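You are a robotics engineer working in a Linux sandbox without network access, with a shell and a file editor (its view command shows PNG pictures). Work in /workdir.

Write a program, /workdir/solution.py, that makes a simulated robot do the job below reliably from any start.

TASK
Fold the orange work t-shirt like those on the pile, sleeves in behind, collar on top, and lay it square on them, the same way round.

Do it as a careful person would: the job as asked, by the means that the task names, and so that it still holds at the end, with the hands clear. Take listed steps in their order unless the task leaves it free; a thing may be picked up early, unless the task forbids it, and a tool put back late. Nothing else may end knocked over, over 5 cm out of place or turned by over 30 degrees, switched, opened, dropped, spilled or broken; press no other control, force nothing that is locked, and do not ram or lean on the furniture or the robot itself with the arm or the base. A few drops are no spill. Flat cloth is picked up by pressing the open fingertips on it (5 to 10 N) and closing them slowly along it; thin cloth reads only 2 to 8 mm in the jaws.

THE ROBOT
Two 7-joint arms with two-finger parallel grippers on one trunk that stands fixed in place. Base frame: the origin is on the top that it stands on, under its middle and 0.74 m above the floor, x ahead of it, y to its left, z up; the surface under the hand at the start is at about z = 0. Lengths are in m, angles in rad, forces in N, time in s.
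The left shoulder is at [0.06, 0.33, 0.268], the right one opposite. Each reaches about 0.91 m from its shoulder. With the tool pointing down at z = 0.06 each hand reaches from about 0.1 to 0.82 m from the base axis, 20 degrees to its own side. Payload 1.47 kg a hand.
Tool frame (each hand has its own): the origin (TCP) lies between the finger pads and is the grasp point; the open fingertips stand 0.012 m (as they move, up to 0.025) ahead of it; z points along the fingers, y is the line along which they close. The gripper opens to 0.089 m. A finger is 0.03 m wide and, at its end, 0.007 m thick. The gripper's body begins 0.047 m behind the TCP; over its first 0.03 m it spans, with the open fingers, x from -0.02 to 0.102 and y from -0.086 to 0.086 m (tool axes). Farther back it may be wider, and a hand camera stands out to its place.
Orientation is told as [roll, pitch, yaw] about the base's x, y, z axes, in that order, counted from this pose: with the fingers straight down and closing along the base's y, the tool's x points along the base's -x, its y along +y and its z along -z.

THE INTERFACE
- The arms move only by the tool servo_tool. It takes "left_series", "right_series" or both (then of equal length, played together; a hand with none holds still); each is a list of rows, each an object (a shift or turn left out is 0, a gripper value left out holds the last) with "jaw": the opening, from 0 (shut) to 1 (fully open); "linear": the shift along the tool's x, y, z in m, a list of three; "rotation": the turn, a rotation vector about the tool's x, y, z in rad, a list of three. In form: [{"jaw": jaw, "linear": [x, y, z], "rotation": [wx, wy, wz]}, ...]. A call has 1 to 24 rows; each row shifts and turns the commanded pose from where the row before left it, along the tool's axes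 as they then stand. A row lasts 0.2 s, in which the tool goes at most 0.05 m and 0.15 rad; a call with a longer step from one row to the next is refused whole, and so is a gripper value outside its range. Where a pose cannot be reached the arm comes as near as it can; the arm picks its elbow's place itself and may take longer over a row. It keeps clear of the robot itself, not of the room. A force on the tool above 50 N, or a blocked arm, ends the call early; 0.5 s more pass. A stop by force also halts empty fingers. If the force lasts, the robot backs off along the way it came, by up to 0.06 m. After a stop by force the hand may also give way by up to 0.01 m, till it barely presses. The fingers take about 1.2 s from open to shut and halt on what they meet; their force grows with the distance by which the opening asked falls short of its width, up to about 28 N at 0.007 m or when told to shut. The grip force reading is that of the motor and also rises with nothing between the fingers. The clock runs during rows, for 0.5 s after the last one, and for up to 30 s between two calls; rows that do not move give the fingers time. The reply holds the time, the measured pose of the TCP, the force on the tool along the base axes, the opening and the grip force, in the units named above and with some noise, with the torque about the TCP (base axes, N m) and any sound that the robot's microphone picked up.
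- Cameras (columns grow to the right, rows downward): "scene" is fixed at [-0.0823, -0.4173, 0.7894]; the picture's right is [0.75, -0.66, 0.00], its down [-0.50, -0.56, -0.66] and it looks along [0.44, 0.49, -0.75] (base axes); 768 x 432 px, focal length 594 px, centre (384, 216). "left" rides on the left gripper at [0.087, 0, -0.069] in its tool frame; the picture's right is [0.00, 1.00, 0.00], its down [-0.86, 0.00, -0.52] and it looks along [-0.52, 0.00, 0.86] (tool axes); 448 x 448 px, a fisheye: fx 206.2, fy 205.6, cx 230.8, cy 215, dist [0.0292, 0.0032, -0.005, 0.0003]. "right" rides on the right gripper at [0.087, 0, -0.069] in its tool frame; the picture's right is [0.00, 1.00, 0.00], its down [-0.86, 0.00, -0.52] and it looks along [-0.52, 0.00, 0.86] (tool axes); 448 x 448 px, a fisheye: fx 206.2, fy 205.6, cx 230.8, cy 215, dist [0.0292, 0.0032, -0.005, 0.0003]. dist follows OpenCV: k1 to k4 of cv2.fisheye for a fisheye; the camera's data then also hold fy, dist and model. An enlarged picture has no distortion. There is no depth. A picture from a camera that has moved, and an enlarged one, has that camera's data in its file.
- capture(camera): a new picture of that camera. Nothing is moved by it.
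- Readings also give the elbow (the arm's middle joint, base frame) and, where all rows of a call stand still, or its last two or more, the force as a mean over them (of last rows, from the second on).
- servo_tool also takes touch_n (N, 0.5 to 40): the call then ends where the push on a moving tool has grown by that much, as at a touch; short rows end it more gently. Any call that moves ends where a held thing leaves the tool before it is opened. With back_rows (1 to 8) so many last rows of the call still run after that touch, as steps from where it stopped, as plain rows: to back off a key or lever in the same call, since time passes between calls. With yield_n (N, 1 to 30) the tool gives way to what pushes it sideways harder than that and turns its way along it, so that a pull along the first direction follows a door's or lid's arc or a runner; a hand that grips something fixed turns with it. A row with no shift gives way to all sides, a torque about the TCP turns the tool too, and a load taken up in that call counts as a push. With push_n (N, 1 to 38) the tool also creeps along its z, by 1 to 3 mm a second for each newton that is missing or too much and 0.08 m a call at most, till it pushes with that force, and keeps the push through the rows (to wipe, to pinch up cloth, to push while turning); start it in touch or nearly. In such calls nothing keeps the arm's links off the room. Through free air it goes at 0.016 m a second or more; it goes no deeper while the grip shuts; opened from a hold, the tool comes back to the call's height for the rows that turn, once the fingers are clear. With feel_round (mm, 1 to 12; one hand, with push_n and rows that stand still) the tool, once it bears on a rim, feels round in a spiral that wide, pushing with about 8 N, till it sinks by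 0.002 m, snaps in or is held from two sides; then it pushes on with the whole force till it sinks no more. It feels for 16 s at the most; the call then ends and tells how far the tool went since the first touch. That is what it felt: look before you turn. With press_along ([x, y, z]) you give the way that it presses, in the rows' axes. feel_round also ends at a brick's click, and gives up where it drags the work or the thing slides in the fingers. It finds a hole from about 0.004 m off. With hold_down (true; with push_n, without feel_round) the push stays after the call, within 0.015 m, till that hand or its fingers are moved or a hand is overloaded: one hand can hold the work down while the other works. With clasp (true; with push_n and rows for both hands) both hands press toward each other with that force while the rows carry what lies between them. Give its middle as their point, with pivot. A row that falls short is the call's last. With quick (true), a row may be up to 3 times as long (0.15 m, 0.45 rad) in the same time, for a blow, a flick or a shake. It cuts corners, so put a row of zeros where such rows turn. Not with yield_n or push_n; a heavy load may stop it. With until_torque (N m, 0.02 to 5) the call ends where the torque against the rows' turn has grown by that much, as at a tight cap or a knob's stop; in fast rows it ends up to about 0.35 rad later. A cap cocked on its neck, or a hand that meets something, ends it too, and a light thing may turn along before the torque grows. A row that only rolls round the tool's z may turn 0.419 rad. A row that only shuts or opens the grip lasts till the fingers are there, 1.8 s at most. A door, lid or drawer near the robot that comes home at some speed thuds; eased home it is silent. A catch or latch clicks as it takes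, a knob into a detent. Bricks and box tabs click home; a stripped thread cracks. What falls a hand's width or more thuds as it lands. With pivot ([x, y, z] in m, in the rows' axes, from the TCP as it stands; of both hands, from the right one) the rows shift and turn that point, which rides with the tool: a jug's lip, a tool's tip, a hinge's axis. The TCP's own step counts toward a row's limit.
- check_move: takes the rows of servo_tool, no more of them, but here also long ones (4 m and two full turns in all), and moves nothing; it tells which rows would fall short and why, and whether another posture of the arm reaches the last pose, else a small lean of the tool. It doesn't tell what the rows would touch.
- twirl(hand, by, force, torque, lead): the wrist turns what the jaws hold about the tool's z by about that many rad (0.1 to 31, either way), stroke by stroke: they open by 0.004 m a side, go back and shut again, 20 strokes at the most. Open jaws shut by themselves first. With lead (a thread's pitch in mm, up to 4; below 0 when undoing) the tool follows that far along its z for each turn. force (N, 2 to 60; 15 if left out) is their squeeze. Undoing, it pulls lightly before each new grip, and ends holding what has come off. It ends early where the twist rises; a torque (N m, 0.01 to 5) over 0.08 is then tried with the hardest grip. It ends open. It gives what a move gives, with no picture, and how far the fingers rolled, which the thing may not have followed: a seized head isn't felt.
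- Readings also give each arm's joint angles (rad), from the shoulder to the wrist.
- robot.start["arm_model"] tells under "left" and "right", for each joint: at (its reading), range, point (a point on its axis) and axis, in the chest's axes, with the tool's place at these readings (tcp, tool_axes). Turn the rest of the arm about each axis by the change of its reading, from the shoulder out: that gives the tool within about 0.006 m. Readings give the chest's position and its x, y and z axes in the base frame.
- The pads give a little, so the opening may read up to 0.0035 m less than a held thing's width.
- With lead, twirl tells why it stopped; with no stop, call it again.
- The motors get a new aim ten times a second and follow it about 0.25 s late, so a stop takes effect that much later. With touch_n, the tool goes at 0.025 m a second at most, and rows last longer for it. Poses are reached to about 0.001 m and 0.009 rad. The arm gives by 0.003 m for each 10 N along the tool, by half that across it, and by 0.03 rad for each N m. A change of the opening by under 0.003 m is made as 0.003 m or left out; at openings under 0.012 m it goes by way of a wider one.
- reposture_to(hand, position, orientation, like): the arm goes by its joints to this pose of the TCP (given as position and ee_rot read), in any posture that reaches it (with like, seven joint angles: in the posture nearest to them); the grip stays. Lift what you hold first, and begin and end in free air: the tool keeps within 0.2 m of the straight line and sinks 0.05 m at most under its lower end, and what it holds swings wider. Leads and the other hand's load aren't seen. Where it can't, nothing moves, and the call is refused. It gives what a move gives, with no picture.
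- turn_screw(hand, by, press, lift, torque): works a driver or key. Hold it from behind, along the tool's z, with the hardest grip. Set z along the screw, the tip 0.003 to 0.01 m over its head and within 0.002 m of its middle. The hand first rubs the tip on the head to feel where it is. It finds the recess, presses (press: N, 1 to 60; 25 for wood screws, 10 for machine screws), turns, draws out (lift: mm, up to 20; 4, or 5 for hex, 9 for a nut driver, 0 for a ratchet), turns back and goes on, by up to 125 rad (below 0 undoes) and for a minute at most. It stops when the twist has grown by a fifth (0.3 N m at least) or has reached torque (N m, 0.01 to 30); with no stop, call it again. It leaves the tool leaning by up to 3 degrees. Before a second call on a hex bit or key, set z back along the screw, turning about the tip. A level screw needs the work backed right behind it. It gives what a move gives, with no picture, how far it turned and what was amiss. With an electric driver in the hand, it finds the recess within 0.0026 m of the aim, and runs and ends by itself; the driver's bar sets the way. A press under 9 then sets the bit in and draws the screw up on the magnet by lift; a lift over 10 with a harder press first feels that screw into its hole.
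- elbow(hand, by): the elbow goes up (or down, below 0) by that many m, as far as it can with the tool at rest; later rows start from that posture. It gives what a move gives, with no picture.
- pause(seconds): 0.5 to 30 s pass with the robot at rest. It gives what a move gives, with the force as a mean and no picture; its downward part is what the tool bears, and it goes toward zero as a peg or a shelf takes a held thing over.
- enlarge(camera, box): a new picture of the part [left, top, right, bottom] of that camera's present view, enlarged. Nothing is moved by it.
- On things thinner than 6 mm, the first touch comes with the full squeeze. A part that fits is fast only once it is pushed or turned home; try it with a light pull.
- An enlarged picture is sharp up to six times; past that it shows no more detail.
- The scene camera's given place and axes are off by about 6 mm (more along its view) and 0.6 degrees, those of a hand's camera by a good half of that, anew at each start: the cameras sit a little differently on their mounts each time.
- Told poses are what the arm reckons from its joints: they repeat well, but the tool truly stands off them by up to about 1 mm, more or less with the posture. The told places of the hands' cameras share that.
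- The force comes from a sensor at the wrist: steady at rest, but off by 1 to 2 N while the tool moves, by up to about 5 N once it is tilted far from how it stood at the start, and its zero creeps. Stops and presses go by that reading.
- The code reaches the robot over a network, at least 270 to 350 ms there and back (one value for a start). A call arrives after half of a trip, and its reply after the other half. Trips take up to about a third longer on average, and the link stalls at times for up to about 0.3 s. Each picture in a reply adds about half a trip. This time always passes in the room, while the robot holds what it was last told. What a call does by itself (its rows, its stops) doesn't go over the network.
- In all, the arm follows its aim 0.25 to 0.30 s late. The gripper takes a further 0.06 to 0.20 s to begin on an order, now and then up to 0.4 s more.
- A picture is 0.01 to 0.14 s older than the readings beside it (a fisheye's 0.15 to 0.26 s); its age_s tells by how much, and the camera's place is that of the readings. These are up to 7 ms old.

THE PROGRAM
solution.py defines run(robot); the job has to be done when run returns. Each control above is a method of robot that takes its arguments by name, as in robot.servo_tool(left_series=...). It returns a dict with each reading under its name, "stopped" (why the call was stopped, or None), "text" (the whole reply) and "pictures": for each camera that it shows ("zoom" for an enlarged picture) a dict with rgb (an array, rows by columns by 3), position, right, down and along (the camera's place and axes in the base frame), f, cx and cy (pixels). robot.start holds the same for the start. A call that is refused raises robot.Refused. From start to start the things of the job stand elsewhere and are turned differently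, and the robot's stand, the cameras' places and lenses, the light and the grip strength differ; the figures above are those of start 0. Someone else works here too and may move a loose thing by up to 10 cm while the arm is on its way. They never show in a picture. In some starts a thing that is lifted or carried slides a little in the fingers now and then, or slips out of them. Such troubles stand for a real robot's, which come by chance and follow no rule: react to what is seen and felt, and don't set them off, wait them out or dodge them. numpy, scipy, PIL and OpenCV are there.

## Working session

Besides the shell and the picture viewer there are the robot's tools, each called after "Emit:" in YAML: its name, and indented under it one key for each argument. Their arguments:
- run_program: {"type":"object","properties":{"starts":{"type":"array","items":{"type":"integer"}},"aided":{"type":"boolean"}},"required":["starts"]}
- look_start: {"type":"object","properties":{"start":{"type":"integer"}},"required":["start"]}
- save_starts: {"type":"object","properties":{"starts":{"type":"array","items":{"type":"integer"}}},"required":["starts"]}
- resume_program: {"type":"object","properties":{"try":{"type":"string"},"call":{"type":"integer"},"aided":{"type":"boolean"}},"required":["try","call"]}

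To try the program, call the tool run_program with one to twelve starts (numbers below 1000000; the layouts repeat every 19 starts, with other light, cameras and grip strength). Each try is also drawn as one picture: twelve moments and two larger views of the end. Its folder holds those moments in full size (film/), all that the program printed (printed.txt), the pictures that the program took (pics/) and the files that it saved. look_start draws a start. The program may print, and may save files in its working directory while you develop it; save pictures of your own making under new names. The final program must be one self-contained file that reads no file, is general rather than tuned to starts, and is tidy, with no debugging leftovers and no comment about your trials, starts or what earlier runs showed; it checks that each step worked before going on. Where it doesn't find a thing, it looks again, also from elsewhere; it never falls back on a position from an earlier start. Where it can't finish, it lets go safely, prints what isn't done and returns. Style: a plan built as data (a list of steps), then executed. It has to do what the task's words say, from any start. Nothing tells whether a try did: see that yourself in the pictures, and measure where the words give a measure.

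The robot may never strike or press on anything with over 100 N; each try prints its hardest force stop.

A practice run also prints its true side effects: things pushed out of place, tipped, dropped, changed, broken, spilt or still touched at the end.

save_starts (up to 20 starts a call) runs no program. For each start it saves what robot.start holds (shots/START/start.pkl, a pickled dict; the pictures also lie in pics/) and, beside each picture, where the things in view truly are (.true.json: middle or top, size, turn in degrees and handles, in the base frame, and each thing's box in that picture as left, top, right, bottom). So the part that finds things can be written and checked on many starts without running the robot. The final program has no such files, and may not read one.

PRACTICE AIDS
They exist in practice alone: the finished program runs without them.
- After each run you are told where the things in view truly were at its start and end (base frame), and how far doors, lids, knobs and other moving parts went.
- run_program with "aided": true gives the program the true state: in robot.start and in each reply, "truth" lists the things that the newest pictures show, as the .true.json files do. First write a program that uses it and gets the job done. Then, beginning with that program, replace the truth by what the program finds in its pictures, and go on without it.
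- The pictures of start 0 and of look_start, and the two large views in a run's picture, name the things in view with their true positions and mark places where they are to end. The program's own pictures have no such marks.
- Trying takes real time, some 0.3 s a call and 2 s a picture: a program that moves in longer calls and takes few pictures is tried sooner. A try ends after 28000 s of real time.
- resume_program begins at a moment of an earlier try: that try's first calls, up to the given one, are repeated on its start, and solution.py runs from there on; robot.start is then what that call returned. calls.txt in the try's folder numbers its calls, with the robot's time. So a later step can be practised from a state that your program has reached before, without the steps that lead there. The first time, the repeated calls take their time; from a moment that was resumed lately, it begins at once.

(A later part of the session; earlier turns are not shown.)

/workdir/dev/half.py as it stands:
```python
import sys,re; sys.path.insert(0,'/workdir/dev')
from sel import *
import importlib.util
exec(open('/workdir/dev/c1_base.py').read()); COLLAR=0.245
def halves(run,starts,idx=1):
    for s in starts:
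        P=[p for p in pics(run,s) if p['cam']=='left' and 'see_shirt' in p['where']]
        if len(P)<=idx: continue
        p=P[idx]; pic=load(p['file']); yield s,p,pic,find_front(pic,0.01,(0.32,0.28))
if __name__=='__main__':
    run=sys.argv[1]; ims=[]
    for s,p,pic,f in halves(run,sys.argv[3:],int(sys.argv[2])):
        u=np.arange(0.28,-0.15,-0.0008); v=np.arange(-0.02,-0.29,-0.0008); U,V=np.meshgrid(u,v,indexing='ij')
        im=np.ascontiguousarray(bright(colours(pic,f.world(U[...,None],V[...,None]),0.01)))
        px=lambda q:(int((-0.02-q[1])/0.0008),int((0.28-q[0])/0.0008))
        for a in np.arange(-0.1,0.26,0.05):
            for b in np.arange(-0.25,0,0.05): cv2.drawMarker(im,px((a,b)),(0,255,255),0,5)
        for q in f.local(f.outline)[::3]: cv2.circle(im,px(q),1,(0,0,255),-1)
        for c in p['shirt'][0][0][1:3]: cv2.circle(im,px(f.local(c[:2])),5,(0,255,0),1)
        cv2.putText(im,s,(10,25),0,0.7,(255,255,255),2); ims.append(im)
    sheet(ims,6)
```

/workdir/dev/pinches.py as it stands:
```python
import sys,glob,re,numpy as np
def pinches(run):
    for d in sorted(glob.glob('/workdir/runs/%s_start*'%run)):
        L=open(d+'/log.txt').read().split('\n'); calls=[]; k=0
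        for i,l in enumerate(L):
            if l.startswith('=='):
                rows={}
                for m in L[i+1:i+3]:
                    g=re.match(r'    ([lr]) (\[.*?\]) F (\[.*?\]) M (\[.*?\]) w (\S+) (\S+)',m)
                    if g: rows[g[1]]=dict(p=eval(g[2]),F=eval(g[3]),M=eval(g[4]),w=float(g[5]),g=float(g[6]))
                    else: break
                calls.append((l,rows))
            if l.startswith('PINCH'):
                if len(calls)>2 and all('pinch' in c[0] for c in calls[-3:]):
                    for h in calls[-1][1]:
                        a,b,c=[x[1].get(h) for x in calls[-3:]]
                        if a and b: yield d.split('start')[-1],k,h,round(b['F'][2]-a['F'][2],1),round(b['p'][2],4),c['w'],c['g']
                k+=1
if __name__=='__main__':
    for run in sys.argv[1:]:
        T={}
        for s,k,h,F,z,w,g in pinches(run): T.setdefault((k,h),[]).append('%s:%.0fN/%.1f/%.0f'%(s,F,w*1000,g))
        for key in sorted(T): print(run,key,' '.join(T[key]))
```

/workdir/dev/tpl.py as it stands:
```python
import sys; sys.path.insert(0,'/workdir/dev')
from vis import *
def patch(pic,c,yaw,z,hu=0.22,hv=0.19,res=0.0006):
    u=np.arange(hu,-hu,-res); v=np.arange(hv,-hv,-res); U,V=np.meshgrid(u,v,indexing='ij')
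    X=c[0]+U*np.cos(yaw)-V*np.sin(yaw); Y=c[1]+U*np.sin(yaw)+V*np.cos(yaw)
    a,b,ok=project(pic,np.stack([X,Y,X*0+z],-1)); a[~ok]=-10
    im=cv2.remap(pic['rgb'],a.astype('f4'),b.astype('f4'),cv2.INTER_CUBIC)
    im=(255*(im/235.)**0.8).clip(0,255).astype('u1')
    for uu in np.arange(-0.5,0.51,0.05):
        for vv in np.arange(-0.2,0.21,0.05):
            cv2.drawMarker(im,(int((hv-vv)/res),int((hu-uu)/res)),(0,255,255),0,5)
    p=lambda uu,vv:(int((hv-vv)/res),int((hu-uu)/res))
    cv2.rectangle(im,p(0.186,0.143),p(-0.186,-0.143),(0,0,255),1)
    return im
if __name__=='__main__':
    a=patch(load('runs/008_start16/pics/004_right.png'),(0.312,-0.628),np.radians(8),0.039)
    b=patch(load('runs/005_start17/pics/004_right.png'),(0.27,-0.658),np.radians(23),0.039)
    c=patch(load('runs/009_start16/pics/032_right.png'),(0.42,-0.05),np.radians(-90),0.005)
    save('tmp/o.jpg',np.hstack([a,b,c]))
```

Emit:
run_program:
  starts: [4,5,8,10,11,13,7,18,2,9,3,17]
  aided: true

```text
start 4: the program ran to its end; ended at 214 s after 83 calls; force stops 0; side effects: shirt pile was pushed out of place; picture: runs/020_start4/film.png
truly, at the start (base frame, m): orange work t-shirt middle [0.234, -0.158, 0.017], its own corners (two of the hem, then the upper outer ends) [[0.352, 0.109, 0.002], [0.011, -0.198, 0.002], [0.466, -0.305, 0.002], [0.227, -0.079, 0.07]], the middle of its top edge [0.284, -0.196, 0.04], 35% lying open; folded orange t-shirt middle [0.304, -0.689, 0.029], turned -82.0 degrees; folded orange t-shirt middle [0.307, -0.677, 0.009], turned -84.0 degrees
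truly, at the end (base frame, m): orange work t-shirt middle [0.355, -0.154, 0.052], its own corners (two of the hem, then the upper outer ends) [[0.488, -0.087, 0.05], [0.435, -0.174, 0.044], [0.438, -0.134, 0.04], [0.321, -0.087, 0.048]], the middle of its top edge [0.549, -0.1, 0.041], 31% lying open; folded orange t-shirt middle [0.391, -0.162, 0.029], turned -84.0 degrees; folded orange t-shirt middle [0.394, -0.155, 0.009], turned -85.0 degrees
variant 0 {}

start 5: the program ran to its end; ended at 214 s after 81 calls; force stops 0; side effects: shirt pile was pushed out of place; picture: runs/020_start5/film.png
truly, at the start (base frame, m): orange work t-shirt middle [0.246, -0.171, 0.017], its own corners (two of the hem, then the upper outer ends) [[0.383, 0.087, 0.002], [0.02, -0.194, 0.002], [0.466, -0.334, 0.002], [0.245, -0.091, 0.07]], the middle of its top edge [0.293, -0.212, 0.04], 35% lying open; folded orange t-shirt middle [0.307, -0.7, 0.029], turned -91.0 degrees; folded orange t-shirt middle [0.312, -0.698, 0.009], turned -94.0 degrees
truly, at the end (base frame, m): orange work t-shirt middle [0.367, -0.17, 0.052], its own corners (two of the hem, then the upper outer ends) [[0.508, -0.107, 0.056], [0.475, -0.183, 0.041], [0.421, -0.132, 0.04], [0.34, -0.08, 0.049]], the middle of its top edge [0.549, -0.151, 0.041], 29% lying open; folded orange t-shirt middle [0.395, -0.162, 0.029], turned -84.0 degrees; folded orange t-shirt middle [0.397, -0.155, 0.009], turned -85.0 degrees
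variant 1 {'pn': 0.7853981633974483}

start 8: the program ran to its end; ended at 216 s after 84 calls; force stops 0; side effects: shirt pile was pushed out of place; picture: runs/020_start8/film.png
truly, at the start (base frame, m): orange work t-shirt middle [0.237, -0.145, 0.017], its own corners (two of the hem, then the upper outer ends) [[0.363, 0.118, 0.002], [0.013, -0.178, 0.002], [0.464, -0.298, 0.002], [0.233, -0.065, 0.07]], the middle of its top edge [0.286, -0.184, 0.04], 35% lying open
truly, at the end (base frame, m): orange work t-shirt middle [0.393, -0.155, 0.053], its own corners (two of the hem, then the upper outer ends) [[0.528, -0.113, 0.044], [0.498, -0.173, 0.045], [0.48, -0.136, 0.04], [0.411, -0.198, 0.055]], the middle of its top edge [0.581, -0.125, 0.03], 28% lying open; folded orange t-shirt middle [0.393, -0.165, 0.029], turned -83.0 degrees; folded orange t-shirt middle [0.395, -0.156, 0.009], turned -84.0 degrees
variant 2 {'pn': 0, 'vn': 0.042, 'inn': 0.014, 'vf': 0.275}

start 10: the program ran to its end; ended at 217 s after 77 calls; force stops 0; side effects: shirt pile was pushed out of place; shirt is still touched; picture: runs/020_start10/film.png
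truly, at the start (base frame, m): orange work t-shirt middle [0.233, -0.147, 0.017], its own corners (two of the hem, then the upper outer ends) [[0.355, 0.118, 0.002], [0.009, -0.183, 0.002], [0.462, -0.297, 0.002], [0.228, -0.067, 0.07]], the middle of its top edge [0.283, -0.185, 0.04], 35% lying open; folded orange t-shirt middle [0.166, -0.571, 0.029], turned -92.0 degrees; folded orange t-shirt middle [0.171, -0.57, 0.009], turned -95.0 degrees
truly, at the end (base frame, m): orange work t-shirt middle [0.361, -0.155, 0.315], its own corners (two of the hem, then the upper outer ends) [[0.496, -0.123, 0.432], [0.441, -0.092, 0.101], [0.379, -0.151, 0.04], [0.43, -0.137, 0.281]], the middle of its top edge [0.547, -0.099, 0.35], 8% lying open
variant 3 {'pn': 0, 'vn': 0.025, 'inn': 0.024}
Not done: fold the sides in, onto the pile (the left hand did not get there)

start 11: the program ran to its end; ended at 209 s after 81 calls; force stops 0; side effects: shirt pile was pushed out of place; picture: runs/020_start11/film.png
truly, at the start (base frame, m): orange work t-shirt middle [0.217, -0.156, 0.017], its own corners (two of the hem, then the upper outer ends) [[0.43, 0.044, 0.002], [-0.003, -0.107, 0.002], [0.374, -0.381, 0.002], [0.242, -0.08, 0.07]], the middle of its top edge [0.249, -0.21, 0.04], 35% lying open; folded orange t-shirt middle [0.184, -0.664, 0.029], turned -97.0 degrees; folded orange t-shirt middle [0.188, -0.664, 0.009], turned -100.0 degrees
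truly, at the end (base frame, m): orange work t-shirt middle [0.315, -0.17, 0.047], its own corners (two of the hem, then the upper outer ends) [[0.204, -0.216, 0.034], [0.236, -0.101, 0.041], [0.45, -0.107, 0.04], [0.44, -0.138, 0.045]], the middle of its top edge [0.527, -0.09, 0.041], 33% lying open; folded orange t-shirt middle [0.392, -0.161, 0.029], turned -85.0 degrees; folded orange t-shirt middle [0.396, -0.153, 0.009], turned -85.0 degrees
variant 4 {'vf': 0.295, 'hem_gap': 0.04}

start 13: the program ran to its end; ended at 86 s after 29 calls; force stops 0; side effects: none; picture: runs/020_start13/film.png
truly, at the start (base frame, m): orange work t-shirt middle [0.231, -0.15, 0.017], its own corners (two of the hem, then the upper outer ends) [[0.35, 0.117, 0.002], [0.008, -0.188, 0.002], [0.462, -0.298, 0.002], [0.225, -0.07, 0.07]], the middle of its top edge [0.281, -0.187, 0.04], 35% lying open; folded orange t-shirt middle [0.298, -0.676, 0.029], turned -108.0 degrees; folded orange t-shirt middle [0.301, -0.664, 0.009], turned -111.0 degrees
truly, at the end (base frame, m): orange work t-shirt middle [0.416, 0.061, 0.005], its own corners (two of the hem, then the upper outer ends) [[0.319, 0.433, 0.007], [0.573, 0.412, 0.002], [0.477, -0.13, 0.002], [0.448, -0.114, 0.01]], the middle of its top edge [0.373, -0.244, 0.002], 68% lying open
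variant 5 {'vf': 0.295, 'hem_gap': 0.04, 'pn': 0.7853981633974483}
Not done: fold it in half (the left hand did not get there)

start 7: the program ran to its end; ended at 213 s after 80 calls; force stops 0; side effects: shirt pile was pushed out of place; picture: runs/020_start7/film.png
truly, at the start (base frame, m): orange work t-shirt middle [0.192, -0.135, 0.017], its own corners (two of the hem, then the upper outer ends) [[0.311, 0.132, 0.002], [-0.031, -0.174, 0.002], [0.423, -0.282, 0.002], [0.186, -0.055, 0.07]], the middle of its top edge [0.242, -0.172, 0.04], 35% lying open; folded orange t-shirt middle [0.229, -0.594, 0.029], turned -82.0 degrees; folded orange t-shirt middle [0.231, -0.582, 0.009], turned -85.0 degrees
truly, at the end (base frame, m): orange work t-shirt middle [0.369, -0.149, 0.053], its own corners (two of the hem, then the upper outer ends) [[0.507, -0.082, 0.054], [0.465, -0.157, 0.045], [0.46, -0.13, 0.04], [0.376, -0.11, 0.049]], the middle of its top edge [0.547, -0.104, 0.041], 30% lying open; folded orange t-shirt middle [0.381, -0.156, 0.029], turned -84.0 degrees; folded orange t-shirt middle [0.383, -0.149, 0.009], turned -86.0 degrees
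variant 6 {'apex': 0.14, 'shift': 0.03}

start 18: the program ran to its end; ended at 225 s after 83 calls; force stops 0; side effects: shirt pile was pushed out of place; picture: runs/020_start18/film.png
truly, at the start (base frame, m): orange work t-shirt middle [0.218, -0.139, 0.017], its own corners (two of the hem, then the upper outer ends) [[0.374, 0.108, 0.002], [-0.008, -0.146, 0.002], [0.426, -0.318, 0.002], [0.223, -0.06, 0.07]], the middle of its top edge [0.262, -0.183, 0.04], 35% lying open; folded orange t-shirt middle [0.204, -0.596, 0.029], turned -92.0 degrees; folded orange t-shirt middle [0.21, -0.596, 0.009], turned -95.0 degrees
truly, at the end (base frame, m): orange work t-shirt middle [0.328, -0.169, 0.05], its own corners (two of the hem, then the upper outer ends) [[0.296, -0.283, 0.051], [0.26, -0.16, 0.04], [0.436, -0.125, 0.04], [0.393, -0.095, 0.052]], the middle of its top edge [0.474, -0.16, 0.064], 29% lying open; folded orange t-shirt middle [0.388, -0.158, 0.029], turned -85.0 degrees; folded orange t-shirt middle [0.391, -0.151, 0.009], turned -86.0 degrees
variant 7 {'apex': 0.14, 'shift': 0.01, 'pn': 0.7853981633974483}

start 2: the program ran to its end; ended at 233 s after 90 calls; force stops 0; side effects: shirt pile was pushed out of place; picture: runs/020_start2/film.png
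truly, at the start (base frame, m): orange work t-shirt middle [0.257, -0.159, 0.017], its own corners (two of the hem, then the upper outer ends) [[0.384, 0.104, 0.002], [0.033, -0.191, 0.002], [0.483, -0.314, 0.002], [0.253, -0.079, 0.07]], the middle of its top edge [0.306, -0.198, 0.04], 35% lying open; folded orange t-shirt middle [0.212, -0.626, 0.029], turned -95.0 degrees; folded orange t-shirt middle [0.217, -0.629, 0.009], turned -98.0 degrees
truly, at the end (base frame, m): orange work t-shirt middle [0.378, -0.153, 0.052], its own corners (two of the hem, then the upper outer ends) [[0.491, -0.076, 0.047], [0.475, -0.17, 0.044], [0.461, -0.183, 0.04], [0.417, -0.144, 0.044]], the middle of its top edge [0.533, -0.122, 0.042], 30% lying open; folded orange t-shirt middle [0.388, -0.157, 0.029], turned -84.0 degrees; folded orange t-shirt middle [0.391, -0.15, 0.009], turned -85.0 degrees
variant 8 {'pf': 0.0, 'vn': 0.03, 'inn': 0.024, 'pn': 0.7853981633974483}

start 9: the program ran to its end; ended at 188 s after 64 calls; force stops 1, the hardest at 50 N; side effects: shirt pile was pushed out of place; shirt pile is still touched; picture: runs/020_start9/film.png
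truly, at the start (base frame, m): orange work t-shirt middle [0.23, -0.151, 0.017], its own corners (two of the hem, then the upper outer ends) [[0.351, 0.115, 0.002], [0.007, -0.188, 0.002], [0.46, -0.3, 0.002], [0.224, -0.071, 0.07]], the middle of its top edge [0.28, -0.189, 0.04], 35% lying open; folded orange t-shirt middle [0.264, -0.691, 0.029], turned -84.0 degrees; folded orange t-shirt middle [0.267, -0.681, 0.009], turned -86.0 degrees
truly, at the end (base frame, m): orange work t-shirt middle [0.424, 0.158, 0.011], its own corners (two of the hem, then the upper outer ends) [[0.383, 0.289, 0.006], [0.641, 0.254, -0.005], [0.459, 0.151, 0.014], [0.326, 0.152, 0.027]], the middle of its top edge [0.368, 0.359, 0.002], 39% lying open; folded orange t-shirt middle [0.392, -0.156, 0.009], turned -85.0 degrees; folded orange t-shirt middle [0.388, -0.164, 0.029], turned -83.0 degrees
variant 9 {'back': 0.0, 'gap': 0.05, 'pn': 0.7853981633974483}
Not done: fold the sides in, onto the pile (stopped in row 3 (left hand): the force on the tool passed its limit at 50 N (the readings are from after the stop); the commanded pose is now the measured one)

start 3: the program ran to its end; ended at 194 s after 74 calls; force stops 0; side effects: shirt pile was pushed out of place; shirt is still touched; picture: runs/020_start3/film.png
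truly, at the start (base frame, m): orange work t-shirt middle [0.227, -0.158, 0.017], its own corners (two of the hem, then the upper outer ends) [[0.46, 0.019, 0.002], [0.013, -0.084, 0.002], [0.359, -0.398, 0.002], [0.26, -0.085, 0.07]], the middle of its top edge [0.253, -0.215, 0.04], 35% lying open; folded orange t-shirt middle [0.208, -0.585, 0.029], turned -95.0 degrees; folded orange t-shirt middle [0.213, -0.588, 0.009], turned -97.0 degrees
truly, at the end (base frame, m): orange work t-shirt middle [0.314, -0.174, 0.267], its own corners (two of the hem, then the upper outer ends) [[0.293, -0.148, 0.171], [0.173, -0.145, 0.002], [0.34, -0.137, 0.04], [0.458, -0.12, 0.326]], the middle of its top edge [0.53, -0.134, 0.318], 11% lying open
variant 10 {'back': 0.0, 'apex': 0.26, 'gap': 0.05}
Not done: fold the sides in, onto the pile (the left hand did not get there)

start 17: the program ran to its end; ended at 218 s after 80 calls; force stops 0; side effects: shirt pile was pushed out of place; picture: runs/020_start17/film.png
truly, at the start (base frame, m): orange work t-shirt middle [0.234, -0.155, 0.017], its own corners (two of the hem, then the upper outer ends) [[0.426, 0.065, 0.002], [0.009, -0.126, 0.002], [0.411, -0.364, 0.002], [0.251, -0.077, 0.07]], the middle of its top edge [0.27, -0.205, 0.04], 35% lying open; folded orange t-shirt middle [0.27, -0.658, 0.029], turned -67.0 degrees; folded orange t-shirt middle [0.269, -0.66, 0.009], turned -70.0 degrees
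truly, at the end (base frame, m): orange work t-shirt middle [0.379, -0.167, 0.052], its own corners (two of the hem, then the upper outer ends) [[0.507, -0.08, 0.053], [0.503, -0.209, 0.05], [0.47, -0.157, 0.04], [0.385, -0.195, 0.056]], the middle of its top edge [0.567, -0.089, 0.041], 31% lying open; folded orange t-shirt middle [0.394, -0.162, 0.029], turned -84.0 degrees; folded orange t-shirt middle [0.397, -0.155, 0.009], turned -85.0 degrees
variant 11 {'pn': 0.4, 'vn': 0.035, 'inn': 0.018}
```

```bash
cd /workdir && cat dev/sel.py && python3 dev/sel.py top:0.1,0.72,-0.45,0.5,0.0019 020 4 left see_back 0 4 5 8 10 11 13 7 18 2 9 3 17 && cp tmp/o.jpg tmp/o1.jpg && python3 dev/sel.py top:0.15,0.72,-0.15,0.47,0.0013 020 4 left see_back 1 4 5 8 10 11 7 18 2 9 3 17 && cp tmp/o.jpg tmp/o2.jpg; python3 dev/view.py stacks 020; cp tmp/o.jpg tmp/o3.jpg; python3 dev/pinches.py 020
```

```text
import sys, glob, re; sys.path.insert(0,'/workdir/dev')
from vis import *
from tpl import patch
def pics(run,s):
    d='/workdir/runs/%s_start%s/'%(run,s); out=[]
    fs={c:sorted(glob.glob(d+'pics/*_%s.png'%c))[1:] for c in ('left','right','scene')}
    for l in open(d+'log.txt'):
        if l.startswith('PIC'):
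            h,p,t=l.split('|'); _,c,n,w=h.split()
            if int(n)<len(fs[c]): out.append(dict(cam=c,file=fs[c][int(n)],where=w,pile=eval(p),shirt=eval(t)))
    return out
def sheet(ims,cols):
    H=max(i.shape[0] for i in ims); W=max(i.shape[1] for i in ims)
    ims=[np.pad(i,((0,H-i.shape[0]),(0,W-i.shape[1]),(0,0))) for i in ims]
    while len(ims)%cols: ims.append(ims[0]*0)
    save('/workdir/tmp/o.jpg',np.vstack([np.hstack(ims[i:i+cols]) for i in range(0,len(ims),cols)]))
def bright(im): return np.clip(255*(im/max(np.percentile(im,97),120)*0.9)**0.9,0,255).astype('u1')
if __name__=='__main__':
    # sel.py mode run cols cam pattern index starts...   mode: raw | pile | top:x0,x1,y0,y1,res
    mode,run,cols,cam,pat,idx=sys.argv[1:7]; ims=[]
    for s in sys.argv[7:]:
        P=[p for p in pics(run,s) if p['cam'] in cam.split(',') and re.search(pat,p['where'])]
        for i in eval(idx+','):
            if not -len(P)<=i<len(P): continue
            p=P[i]; pic=load(p['file'])
            if mode=='raw': im=pic['rgb']
            elif mode=='pile':
                if not p['pile']: continue
                c,a=max(p['pile'],key=lambda t:t[0][2]); im=patch(pic,c,np.radians(a),0.05,0.26,0.21,0.0011)
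            else:
                x0,x1,y0,y1,res=eval(mode[4:]); im=grid(ortho(pic,0.005,x0,x1,y0,y1,res),x1,y1,res)
            im=np.ascontiguousarray(bright(im))
            cv2.putText(im,'%s:%s'%(s,p['file'].split('/')[-1][:-4]),(30,30),0,0.6,(255,255,255),2); ims.append(im)
    sheet(ims,int(cols))
020 (0, 'r') 10:6N/3.6/28 11:4N/4.1/25 13:8N/4.0/28 17:9N/3.7/29 18:3N/3.7/24 2:7N/3.5/28 3:10N/3.9/24 4:5N/4.1/28 5:8N/4.0/22 7:8N/3.6/28 8:7N/3.5/28 9:8N/4.5/28
020 (1, 'l') 10:7N/3.3/28 11:4N/4.3/15 13:4N/3.6/28 17:6N/4.4/8 18:6N/4.4/24 2:5N/4.3/28 3:5N/4.5/24 4:7N/4.1/28 5:7N/4.8/13 7:6N/4.4/27 8:6N/4.1/28 9:5N/3.9/28
020 (2, 'l') 10:8N/3.6/28 11:4N/4.3/24 13:4N/4.0/28 17:6N/3.7/27 18:6N/3.7/24 2:3N/3.5/28 3:6N/3.6/24 4:8N/3.6/28 5:8N/3.6/22 7:5N/4.0/28 8:4N/4.1/28 9:6N/5.1/18
020 (2, 'r') 10:7N/3.6/28 11:7N/3.5/25 13:6N/3.6/11 17:7N/4.4/6 18:6N/3.7/24 2:6N/3.5/28 3:9N/3.9/8 4:5N/4.1/28 5:7N/4.0/22 7:6N/3.6/28 8:8N/3.5/28 9:6N/4.5/7
020 (3, 'l') 11:3N/2.7/11 17:2N/3.1/4 18:4N/3.2/24 3:4N/2.7/9 4:4N/3.6/28 5:3N/2.9/8 7:3N/2.8/9 8:2N/4.1/8 9:4N/3.6/5
020 (3, 'r') 10:13N/3.6/28 11:13N/4.3/25 17:10N/3.1/8 2:11N/5.9/18 3:14N/4.5/24 4:11N/6.0/18 5:15N/2.9/7 7:13N/4.8/28 8:10N/2.7/8
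020 (4, 'l') 11:8N/7.3/22 17:8N/8.5/28 18:7N/8.5/23 2:9N/9.4/28 3:9N/6.9/5 5:10N/8.9/20 7:9N/8.0/26
020 (4, 'r') 10:10N/7.3/26 11:11N/5.1/16 17:11N/8.2/24 18:10N/6.9/18 3:9N/5.1/24 4:10N/7.6/11 5:12N/6.5/15 7:11N/6.0/20 8:11N/5.9/18
```

View /workdir/tmp/o1.jpg

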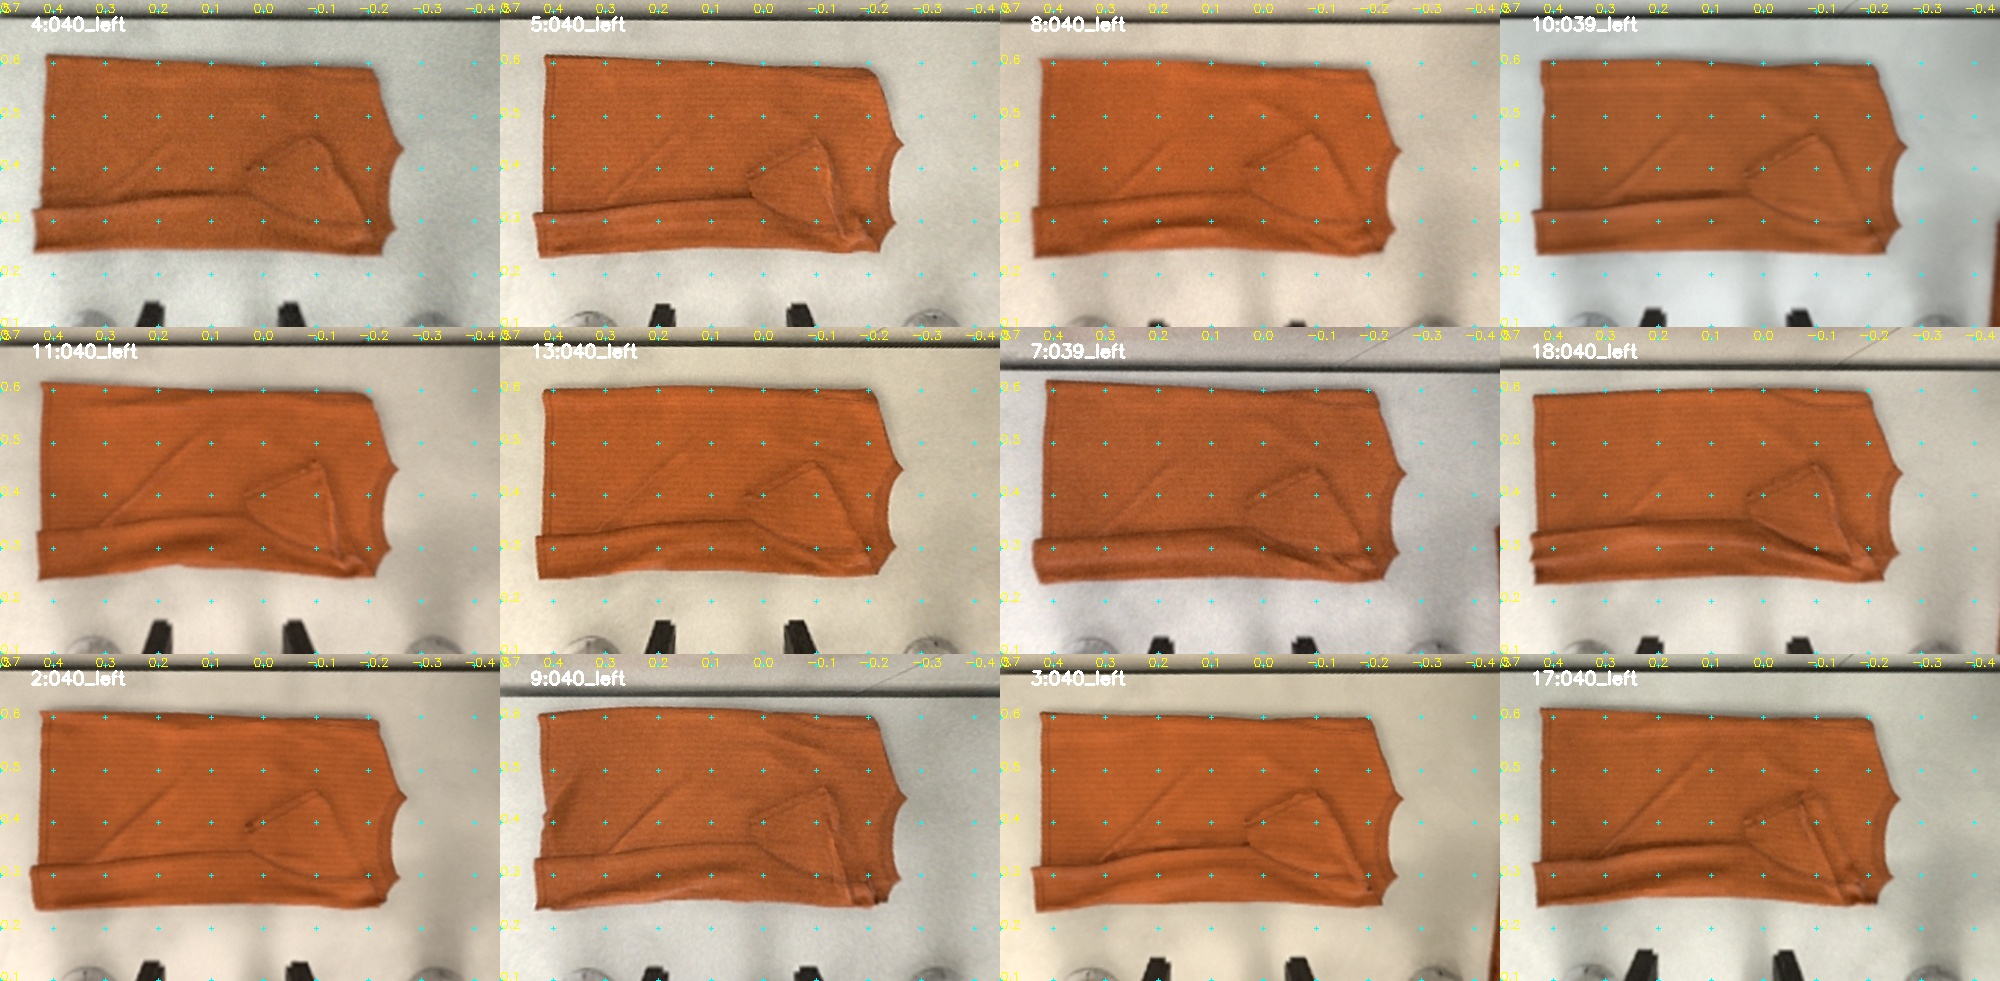

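View /workdir/tmp/o2.jpg

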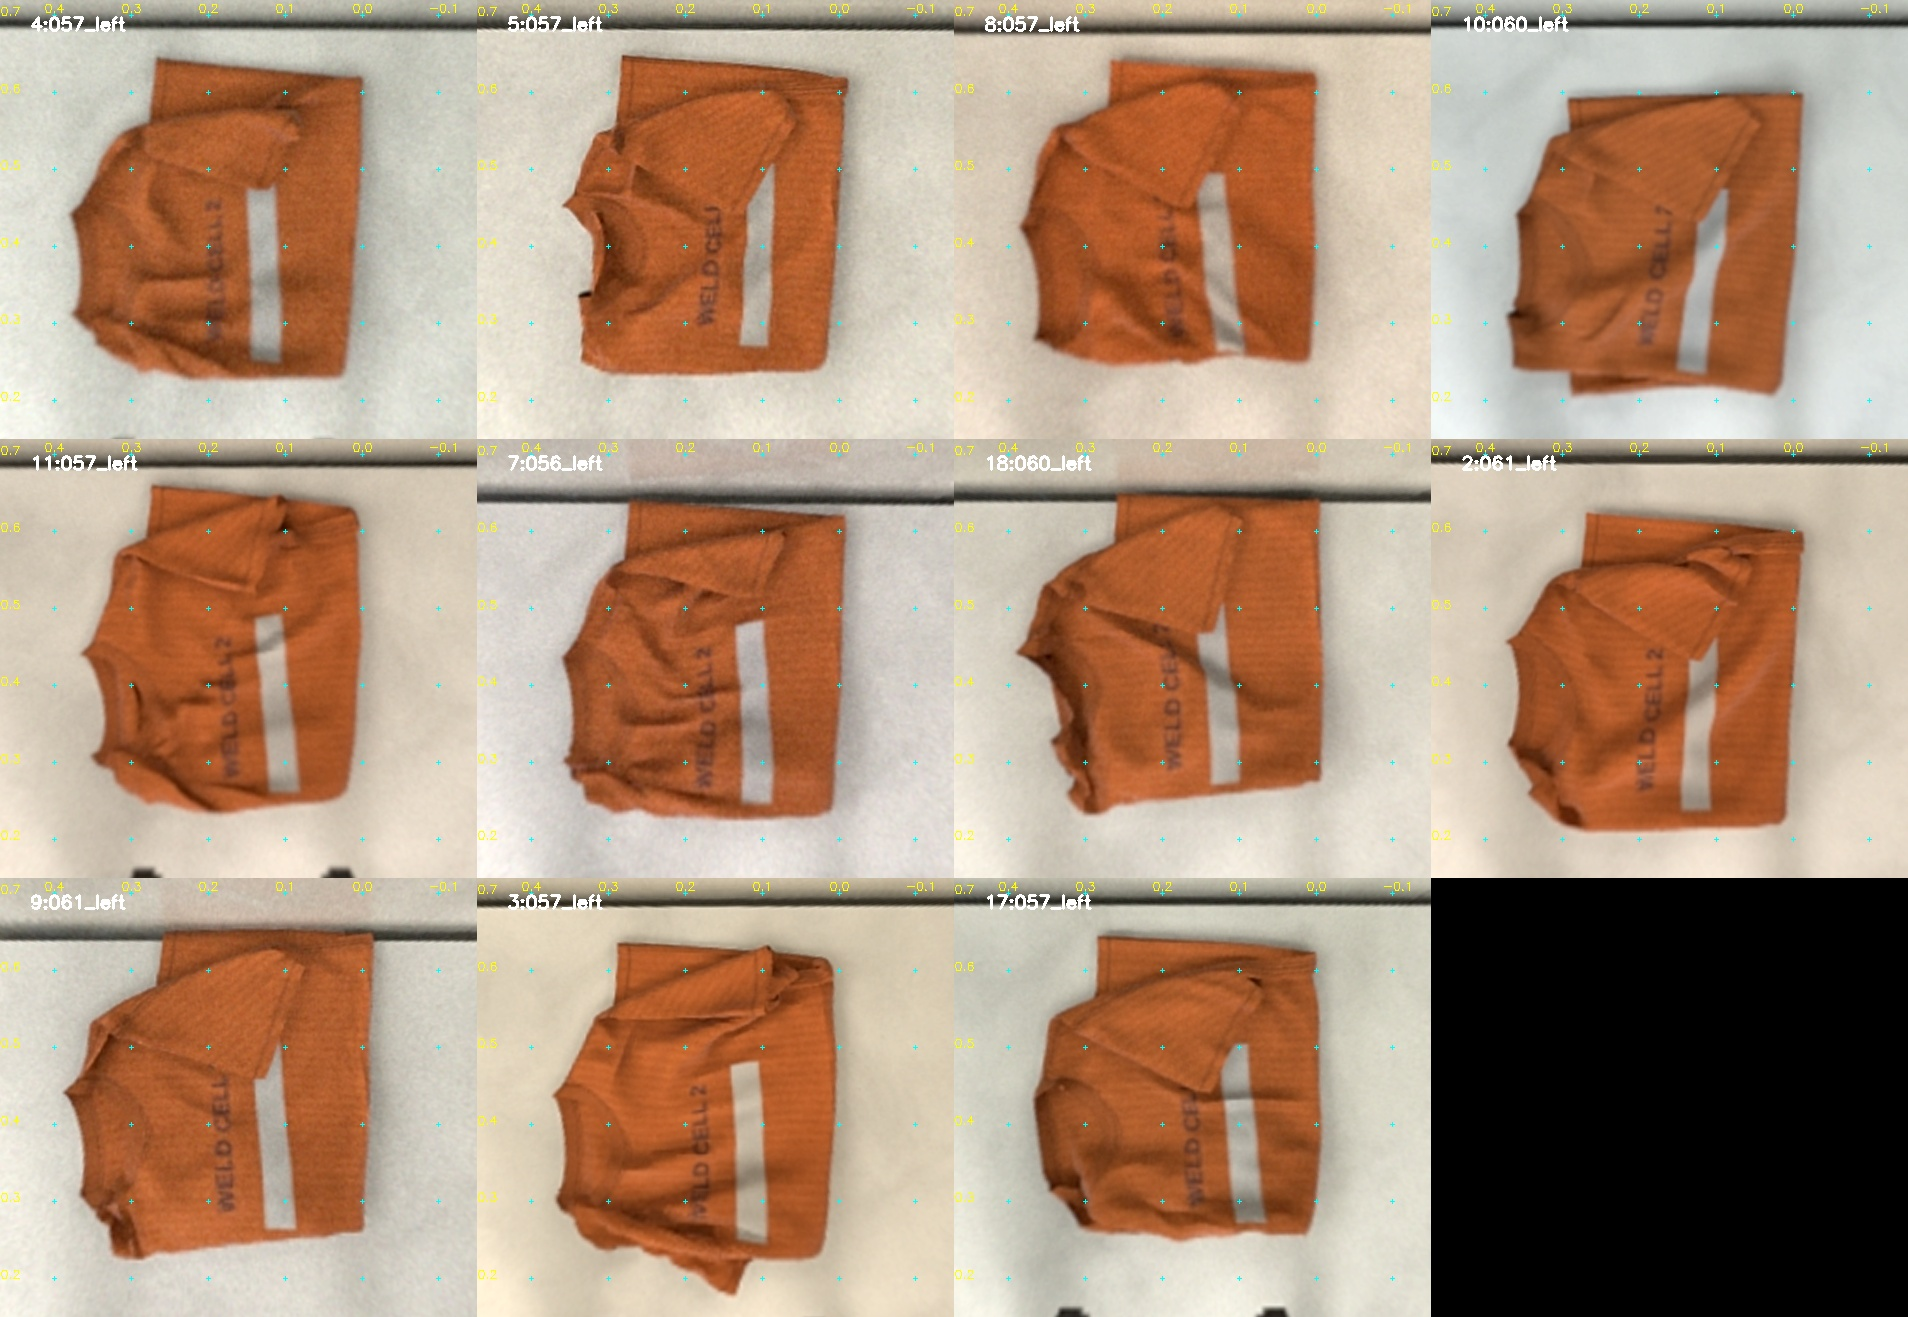

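View /workdir/tmp/o3.jpg

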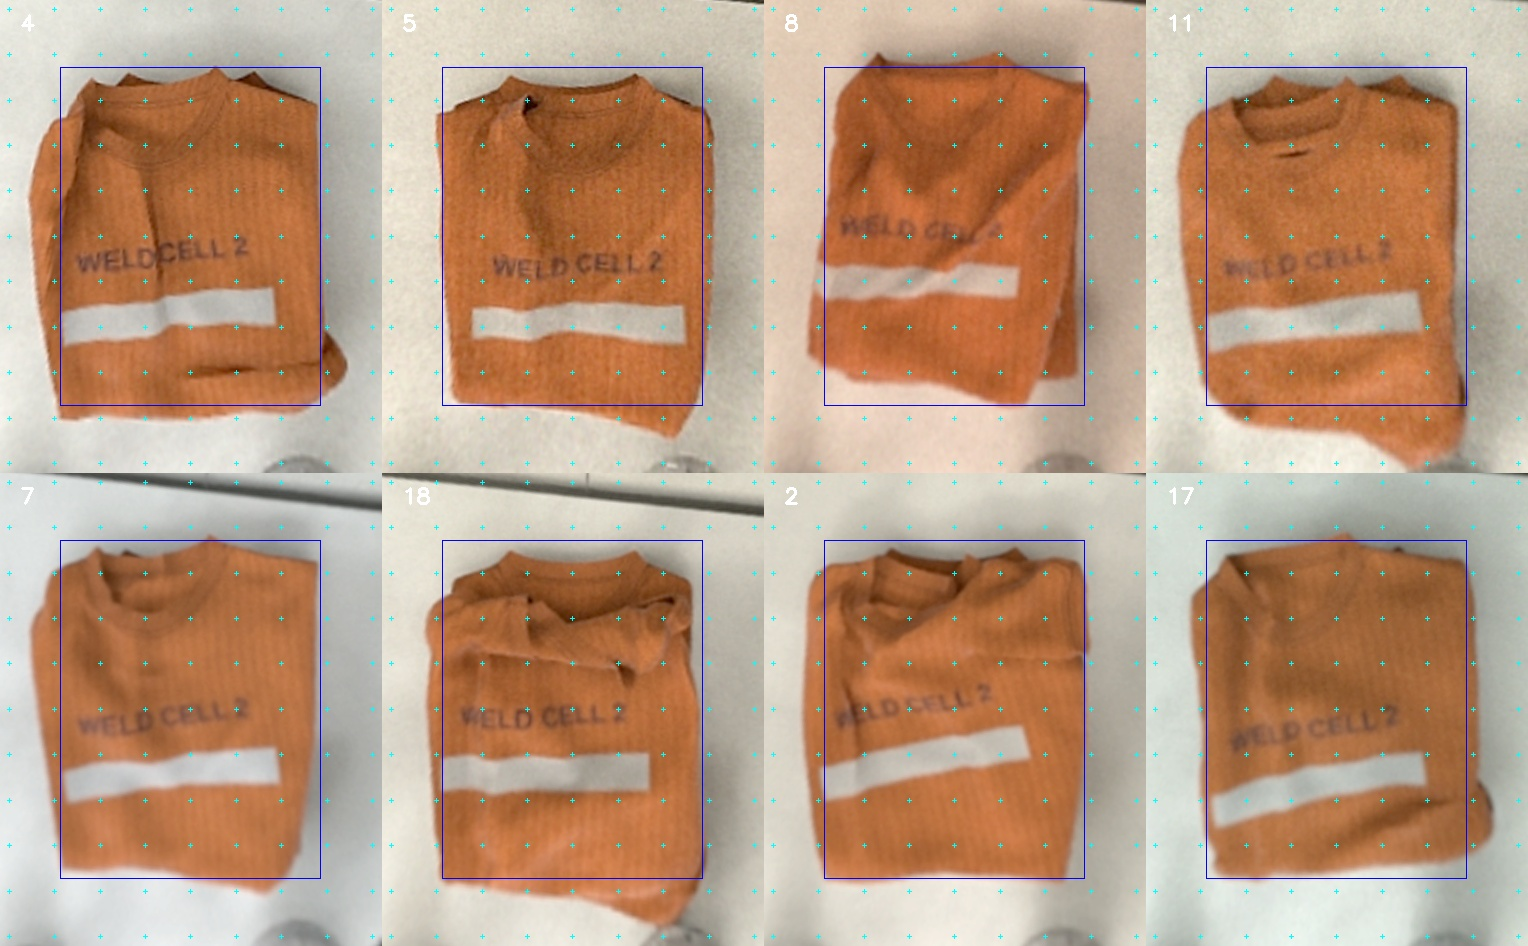

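```bash
cd /workdir && ls runs | sed 's/_start.*//' | sort | uniq -c | tr '\n' ' '; echo; grep -E "^==|^PIC" runs/020_start4/log.txt | cut -c1-110 | head -90; cat runs/020_start4/calls.txt | head -50 | cut -c1-150; nproc
```

```text
      1 002       1 003       1 004       4 005       2 007       4 008      12 009      12 010       6 011       8 012      12 013      12 014      12 015      12 016      12 017       1 018      12 019      12 020 
== spread_out:506/<module>:74 t=5.2 real 8 
PIC left 0 spread_out:507/<module>:74 | [([0.304, -0.689, 0.029], 8.0), ([0.307, -0.677, 0.009], 6.0)] | [([[0
== spread_out:511/<module>:74 t=8.4 real 17 
== pinch:425/_p:728 t=11.7 real 21 
PIC right 0 pinch:429/_p:728 | [] | [([[0.352, 0.109, 0.002], [0.011, -0.198, 0.002], [0.466, -0.305, 0.002], 
== press_and_shut:450/pinch:434 t=14.0 real 47 
== press_and_shut:456/pinch:434 t=18.6 real 195 
== spread_out:513/<module>:74 t=21.9 real 345 
PIC left 1 spread_out:515/<module>:74 | [] | [([[0.289, 0.155, 0.002], [0.18, -0.292, 0.002], [0.553, -0.19, 0
== pinch:425/_p:728 t=25.8 real 428 
PIC left 2 pinch:429/_p:728 | [] | [([[0.289, 0.155, 0.002], [0.18, -0.292, 0.002], [0.557, -0.189, 0.177], [0
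== press_and_shut:450/pinch:434 t=28.2 real 460 
== press_and_shut:456/pinch:434 t=33.0 real 546 
== spread_out:528/<module>:74 t=38.2 real 644 
== spread_out:530/<module>:74 t=42.0 real 705 
== spread_out:530/<module>:74 t=45.8 real 762 
== let_go:341/spread_out:532 t=51.1 real 802 
PIC left 3 see_shirt:402/g:721 | [] | [([[0.609, 0.442, 0.002], [0.352, 0.407, 0.002], [0.295, -0.15, 0.001], 
== pinch:425/_p:728 t=55.3 real 809 
PIC left 4 pinch:429/_p:728 | [] | [([[0.609, 0.442, 0.002], [0.352, 0.407, 0.002], [0.295, -0.15, 0.001], [0.
PIC right 1 pinch:429/_p:728 | [] | [([[0.609, 0.442, 0.002], [0.352, 0.407, 0.002], [0.295, -0.15, 0.001], [0
== press_and_shut:450/pinch:434 t=58.2 real 824 
== press_and_shut:456/pinch:434 t=63.5 real 899 
== turn_over:557/<module>:74 t=67.3 real 960 
PIC scene 0 _peek:732/turn_over:558 | [] | [([[0.381, 0.435, 0.493], [0.375, 0.413, 0.175], [0.37, -0.132, 0.0
== turn_over:561/<module>:74 t=73.4 real 1049 
== let_go:341/turn_over:562 t=79.3 real 1092 
PIC left 5 see_back:407/g:721 | [([0.304, -0.689, 0.029], 8.0), ([0.307, -0.677, 0.009], 6.0)] | [([[0.323, 0.
== pinch:425/_p:728 t=83.8 real 1098 
PIC left 6 pinch:429/_p:728 | [] | [([[0.323, 0.43, 0.019], [0.617, 0.411, 0.004], [0.477, -0.129, 0.001], [0.
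== press_and_shut:450/pinch:434 t=86.2 real 1115 
== press_and_shut:456/pinch:434 t=90.9 real 1193 
PIC left 7 _peek:732/fold_in_half:577 | [] | [([[0.325, 0.421, 0.019], [0.62, 0.397, 0.008], [0.478, -0.14, 0.
PIC right 2 _peek:732/fold_in_half:577 | [] | [([[0.325, 0.421, 0.019], [0.62, 0.397, 0.008], [0.478, -0.14, 0
== fold_in_half:592/<module>:74 t=93.5 real 1238 
== fold_in_half:593/<module>:74 t=97.2 real 1293 
== fold_in_half:593/<module>:74 t=100.7 real 1351 
PIC left 8 _peek:732/fold_in_half:594 | [] | [([[0.346, 0.311, 0.003], [0.645, 0.265, 0.005], [0.474, 0.144, 0
PIC right 3 _peek:732/fold_in_half:594 | [] | [([[0.346, 0.311, 0.003], [0.645, 0.265, 0.005], [0.474, 0.144, 
== let_go:341/fold_in_half:595 t=108.3 real 1422 
PIC left 9 see_back:407/g:721 | [] | [([[0.351, 0.307, 0.002], [0.645, 0.265, 0.005], [0.474, 0.144, 0.018], [
== see_stripe:414/see_pile:417 t=111.5 real 1428 
PIC right 4 see_stripe:414/see_pile:417 | [([0.304, -0.689, 0.029], 8.0), ([0.307, -0.677, 0.009], 6.0)] | [([
== see_stripe:414/see_pile:417 t=113.5 real 1431 
PIC right 5 see_stripe:414/see_pile:417 | [([0.304, -0.689, 0.029], 8.0), ([0.307, -0.677, 0.009], 6.0)] | [([
== shove:492/fetch_pile:611 t=119.6 real 1438 
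== shove:493/fetch_pile:611 t=122.4 real 1442 
== shove:494/fetch_pile:611 t=125.2 real 1446 
== shove:496/fetch_pile:611 t=128.4 real 1449 
== see_stripe:414/see_pile:417 t=132.4 real 1454 
PIC right 6 see_stripe:414/see_pile:417 | [([0.366, -0.681, 0.029], 3.0), ([0.371, -0.675, 0.009], 0.0)] | [([
== shove:492/fetch_pile:613 t=136.6 real 1459 
== shove:493/fetch_pile:613 t=139.4 real 1463 
== shove:494/fetch_pile:613 t=143.4 real 1470 
== shove:494/fetch_pile:613 t=147.5 real 1479 
== shove:496/fetch_pile:613 t=149.8 real 1482 
== see_stripe:414/see_pile:417 t=152.0 real 1484 
PIC right 7 see_stripe:414/see_pile:417 | [([0.391, -0.163, 0.029], 6.0), ([0.394, -0.155, 0.009], 5.0)] | [([
PIC left 10 see_back:407/g:721 | [([0.391, -0.163, 0.029], 6.0), ([0.394, -0.155, 0.009], 5.0)] | [([[0.351, 0
== pinch:425/_p:728 t=156.7 real 1492 
== press_and_shut:450/pinch:434 t=158.6 real 1515 
== press_and_shut:456/pinch:434 t=167.6 real 1685 
== pinch:442/_p:728 t=170.0 real 1730 
== press_and_shut:450/pinch:434 t=171.9 real 1762 
== press_and_shut:456/pinch:434 t=180.6 real 1949 
== fold_onto_pile:632/<module>:74 t=182.0 real 1981 
PIC left 11 _peek:732/fold_onto_pile:633 | [([0.391, -0.163, 0.029], 6.0), ([0.394, -0.155, 0.009], 5.0)] | [(
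PIC right 8 _peek:732/fold_onto_pile:633 | [([0.391, -0.163, 0.029], 6.0), ([0.394, -0.155, 0.009], 5.0)] | [(
== fold_onto_pile:639/<module>:74 t=187.9 real 2109 
PIC scene 1 _peek:732/fold_onto_pile:640 | [] | [([[0.491, -0.068, 0.476], [0.435, -0.058, 0.153], [0.445, -0.
PIC left 12 _peek:732/fold_onto_pile:640 | [] | [([[0.491, -0.066, 0.476], [0.43, -0.032, 0.154], [0.433, -0.0
PIC right 9 _peek:732/fold_onto_pile:640 | [] | [([[0.491, -0.067, 0.476], [0.434, -0.057, 0.152], [0.442, -0.
== fold_onto_pile:642/<module>:74 t=193.6 real 2226 
== fold_onto_pile:643/<module>:74 t=196.2 real 2290 
PIC left 13 _peek:732/fold_onto_pile:644 | [([0.391, -0.162, 0.029], 6.0), ([0.394, -0.155, 0.009], 5.0)] | [(
PIC right 10 _peek:732/fold_onto_pile:644 | [([0.391, -0.162, 0.029], 6.0), ([0.394, -0.155, 0.009], 5.0)] | [
== let_go:341/fold_onto_pile:645 t=203.0 real 2421 
== see_stripe:414/fold_onto_pile:647 t=205.2 real 2426 
PIC right 11 see_stripe:414/fold_onto_pile:647 | [([0.391, -0.162, 0.029], 6.0), ([0.394, -0.155, 0.009], 5.0)
== side_views:742/<module>:74 t=209.0 real 2432 
PIC left 14 _peek:732/side_views:744 | [([0.391, -0.162, 0.029], 6.0), ([0.394, -0.155, 0.009], 5.0)] | [([[0.
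PIC right 12 _peek:732/side_views:744 | [([0.391, -0.162, 0.029], 6.0), ([0.394, -0.155, 0.009], 5.0)] | [([[0
== side_views:745/<module>:74 t=213.7 real 2440 
1 5.2 s servo_tool
2 5.5 s capture
3 8.4 s servo_tool
4 11.7 s servo_tool
5 12.0 s capture
6 14.0 s servo_tool
7 18.6 s servo_tool
8 21.9 s servo_tool
9 22.2 s capture
10 25.8 s servo_tool
11 26.1 s capture
12 28.2 s servo_tool
13 33.0 s servo_tool
14 38.2 s servo_tool
15 42.0 s servo_tool
16 45.8 s servo_tool
17 51.1 s servo_tool
18 51.5 s capture
19 55.3 s servo_tool
20 55.7 s capture
21 56.1 s capture
22 58.2 s servo_tool
23 63.5 s servo_tool
24 67.3 s servo_tool
25 67.7 s capture
26 73.4 s servo_tool
27 79.3 s servo_tool
28 79.7 s capture
29 83.8 s servo_tool
30 84.2 s capture
31 86.2 s servo_tool
32 90.9 s servo_tool
33 91.2 s capture
34 91.7 s capture
35 93.5 s servo_tool
36 97.2 s servo_tool
37 100.7 s servo_tool
38 101.0 s capture
39 101.5 s capture
40 108.3 s servo_tool
41 108.7 s capture
42 111.5 s servo_tool
43 111.8 s capture
44 113.5 s servo_tool
45 113.8 s capture
46 119.6 s servo_tool
47 122.4 s servo_tool
48 125.2 s servo_tool
49 128.4 s servo_tool
50 132.4 s servo_tool
2
```

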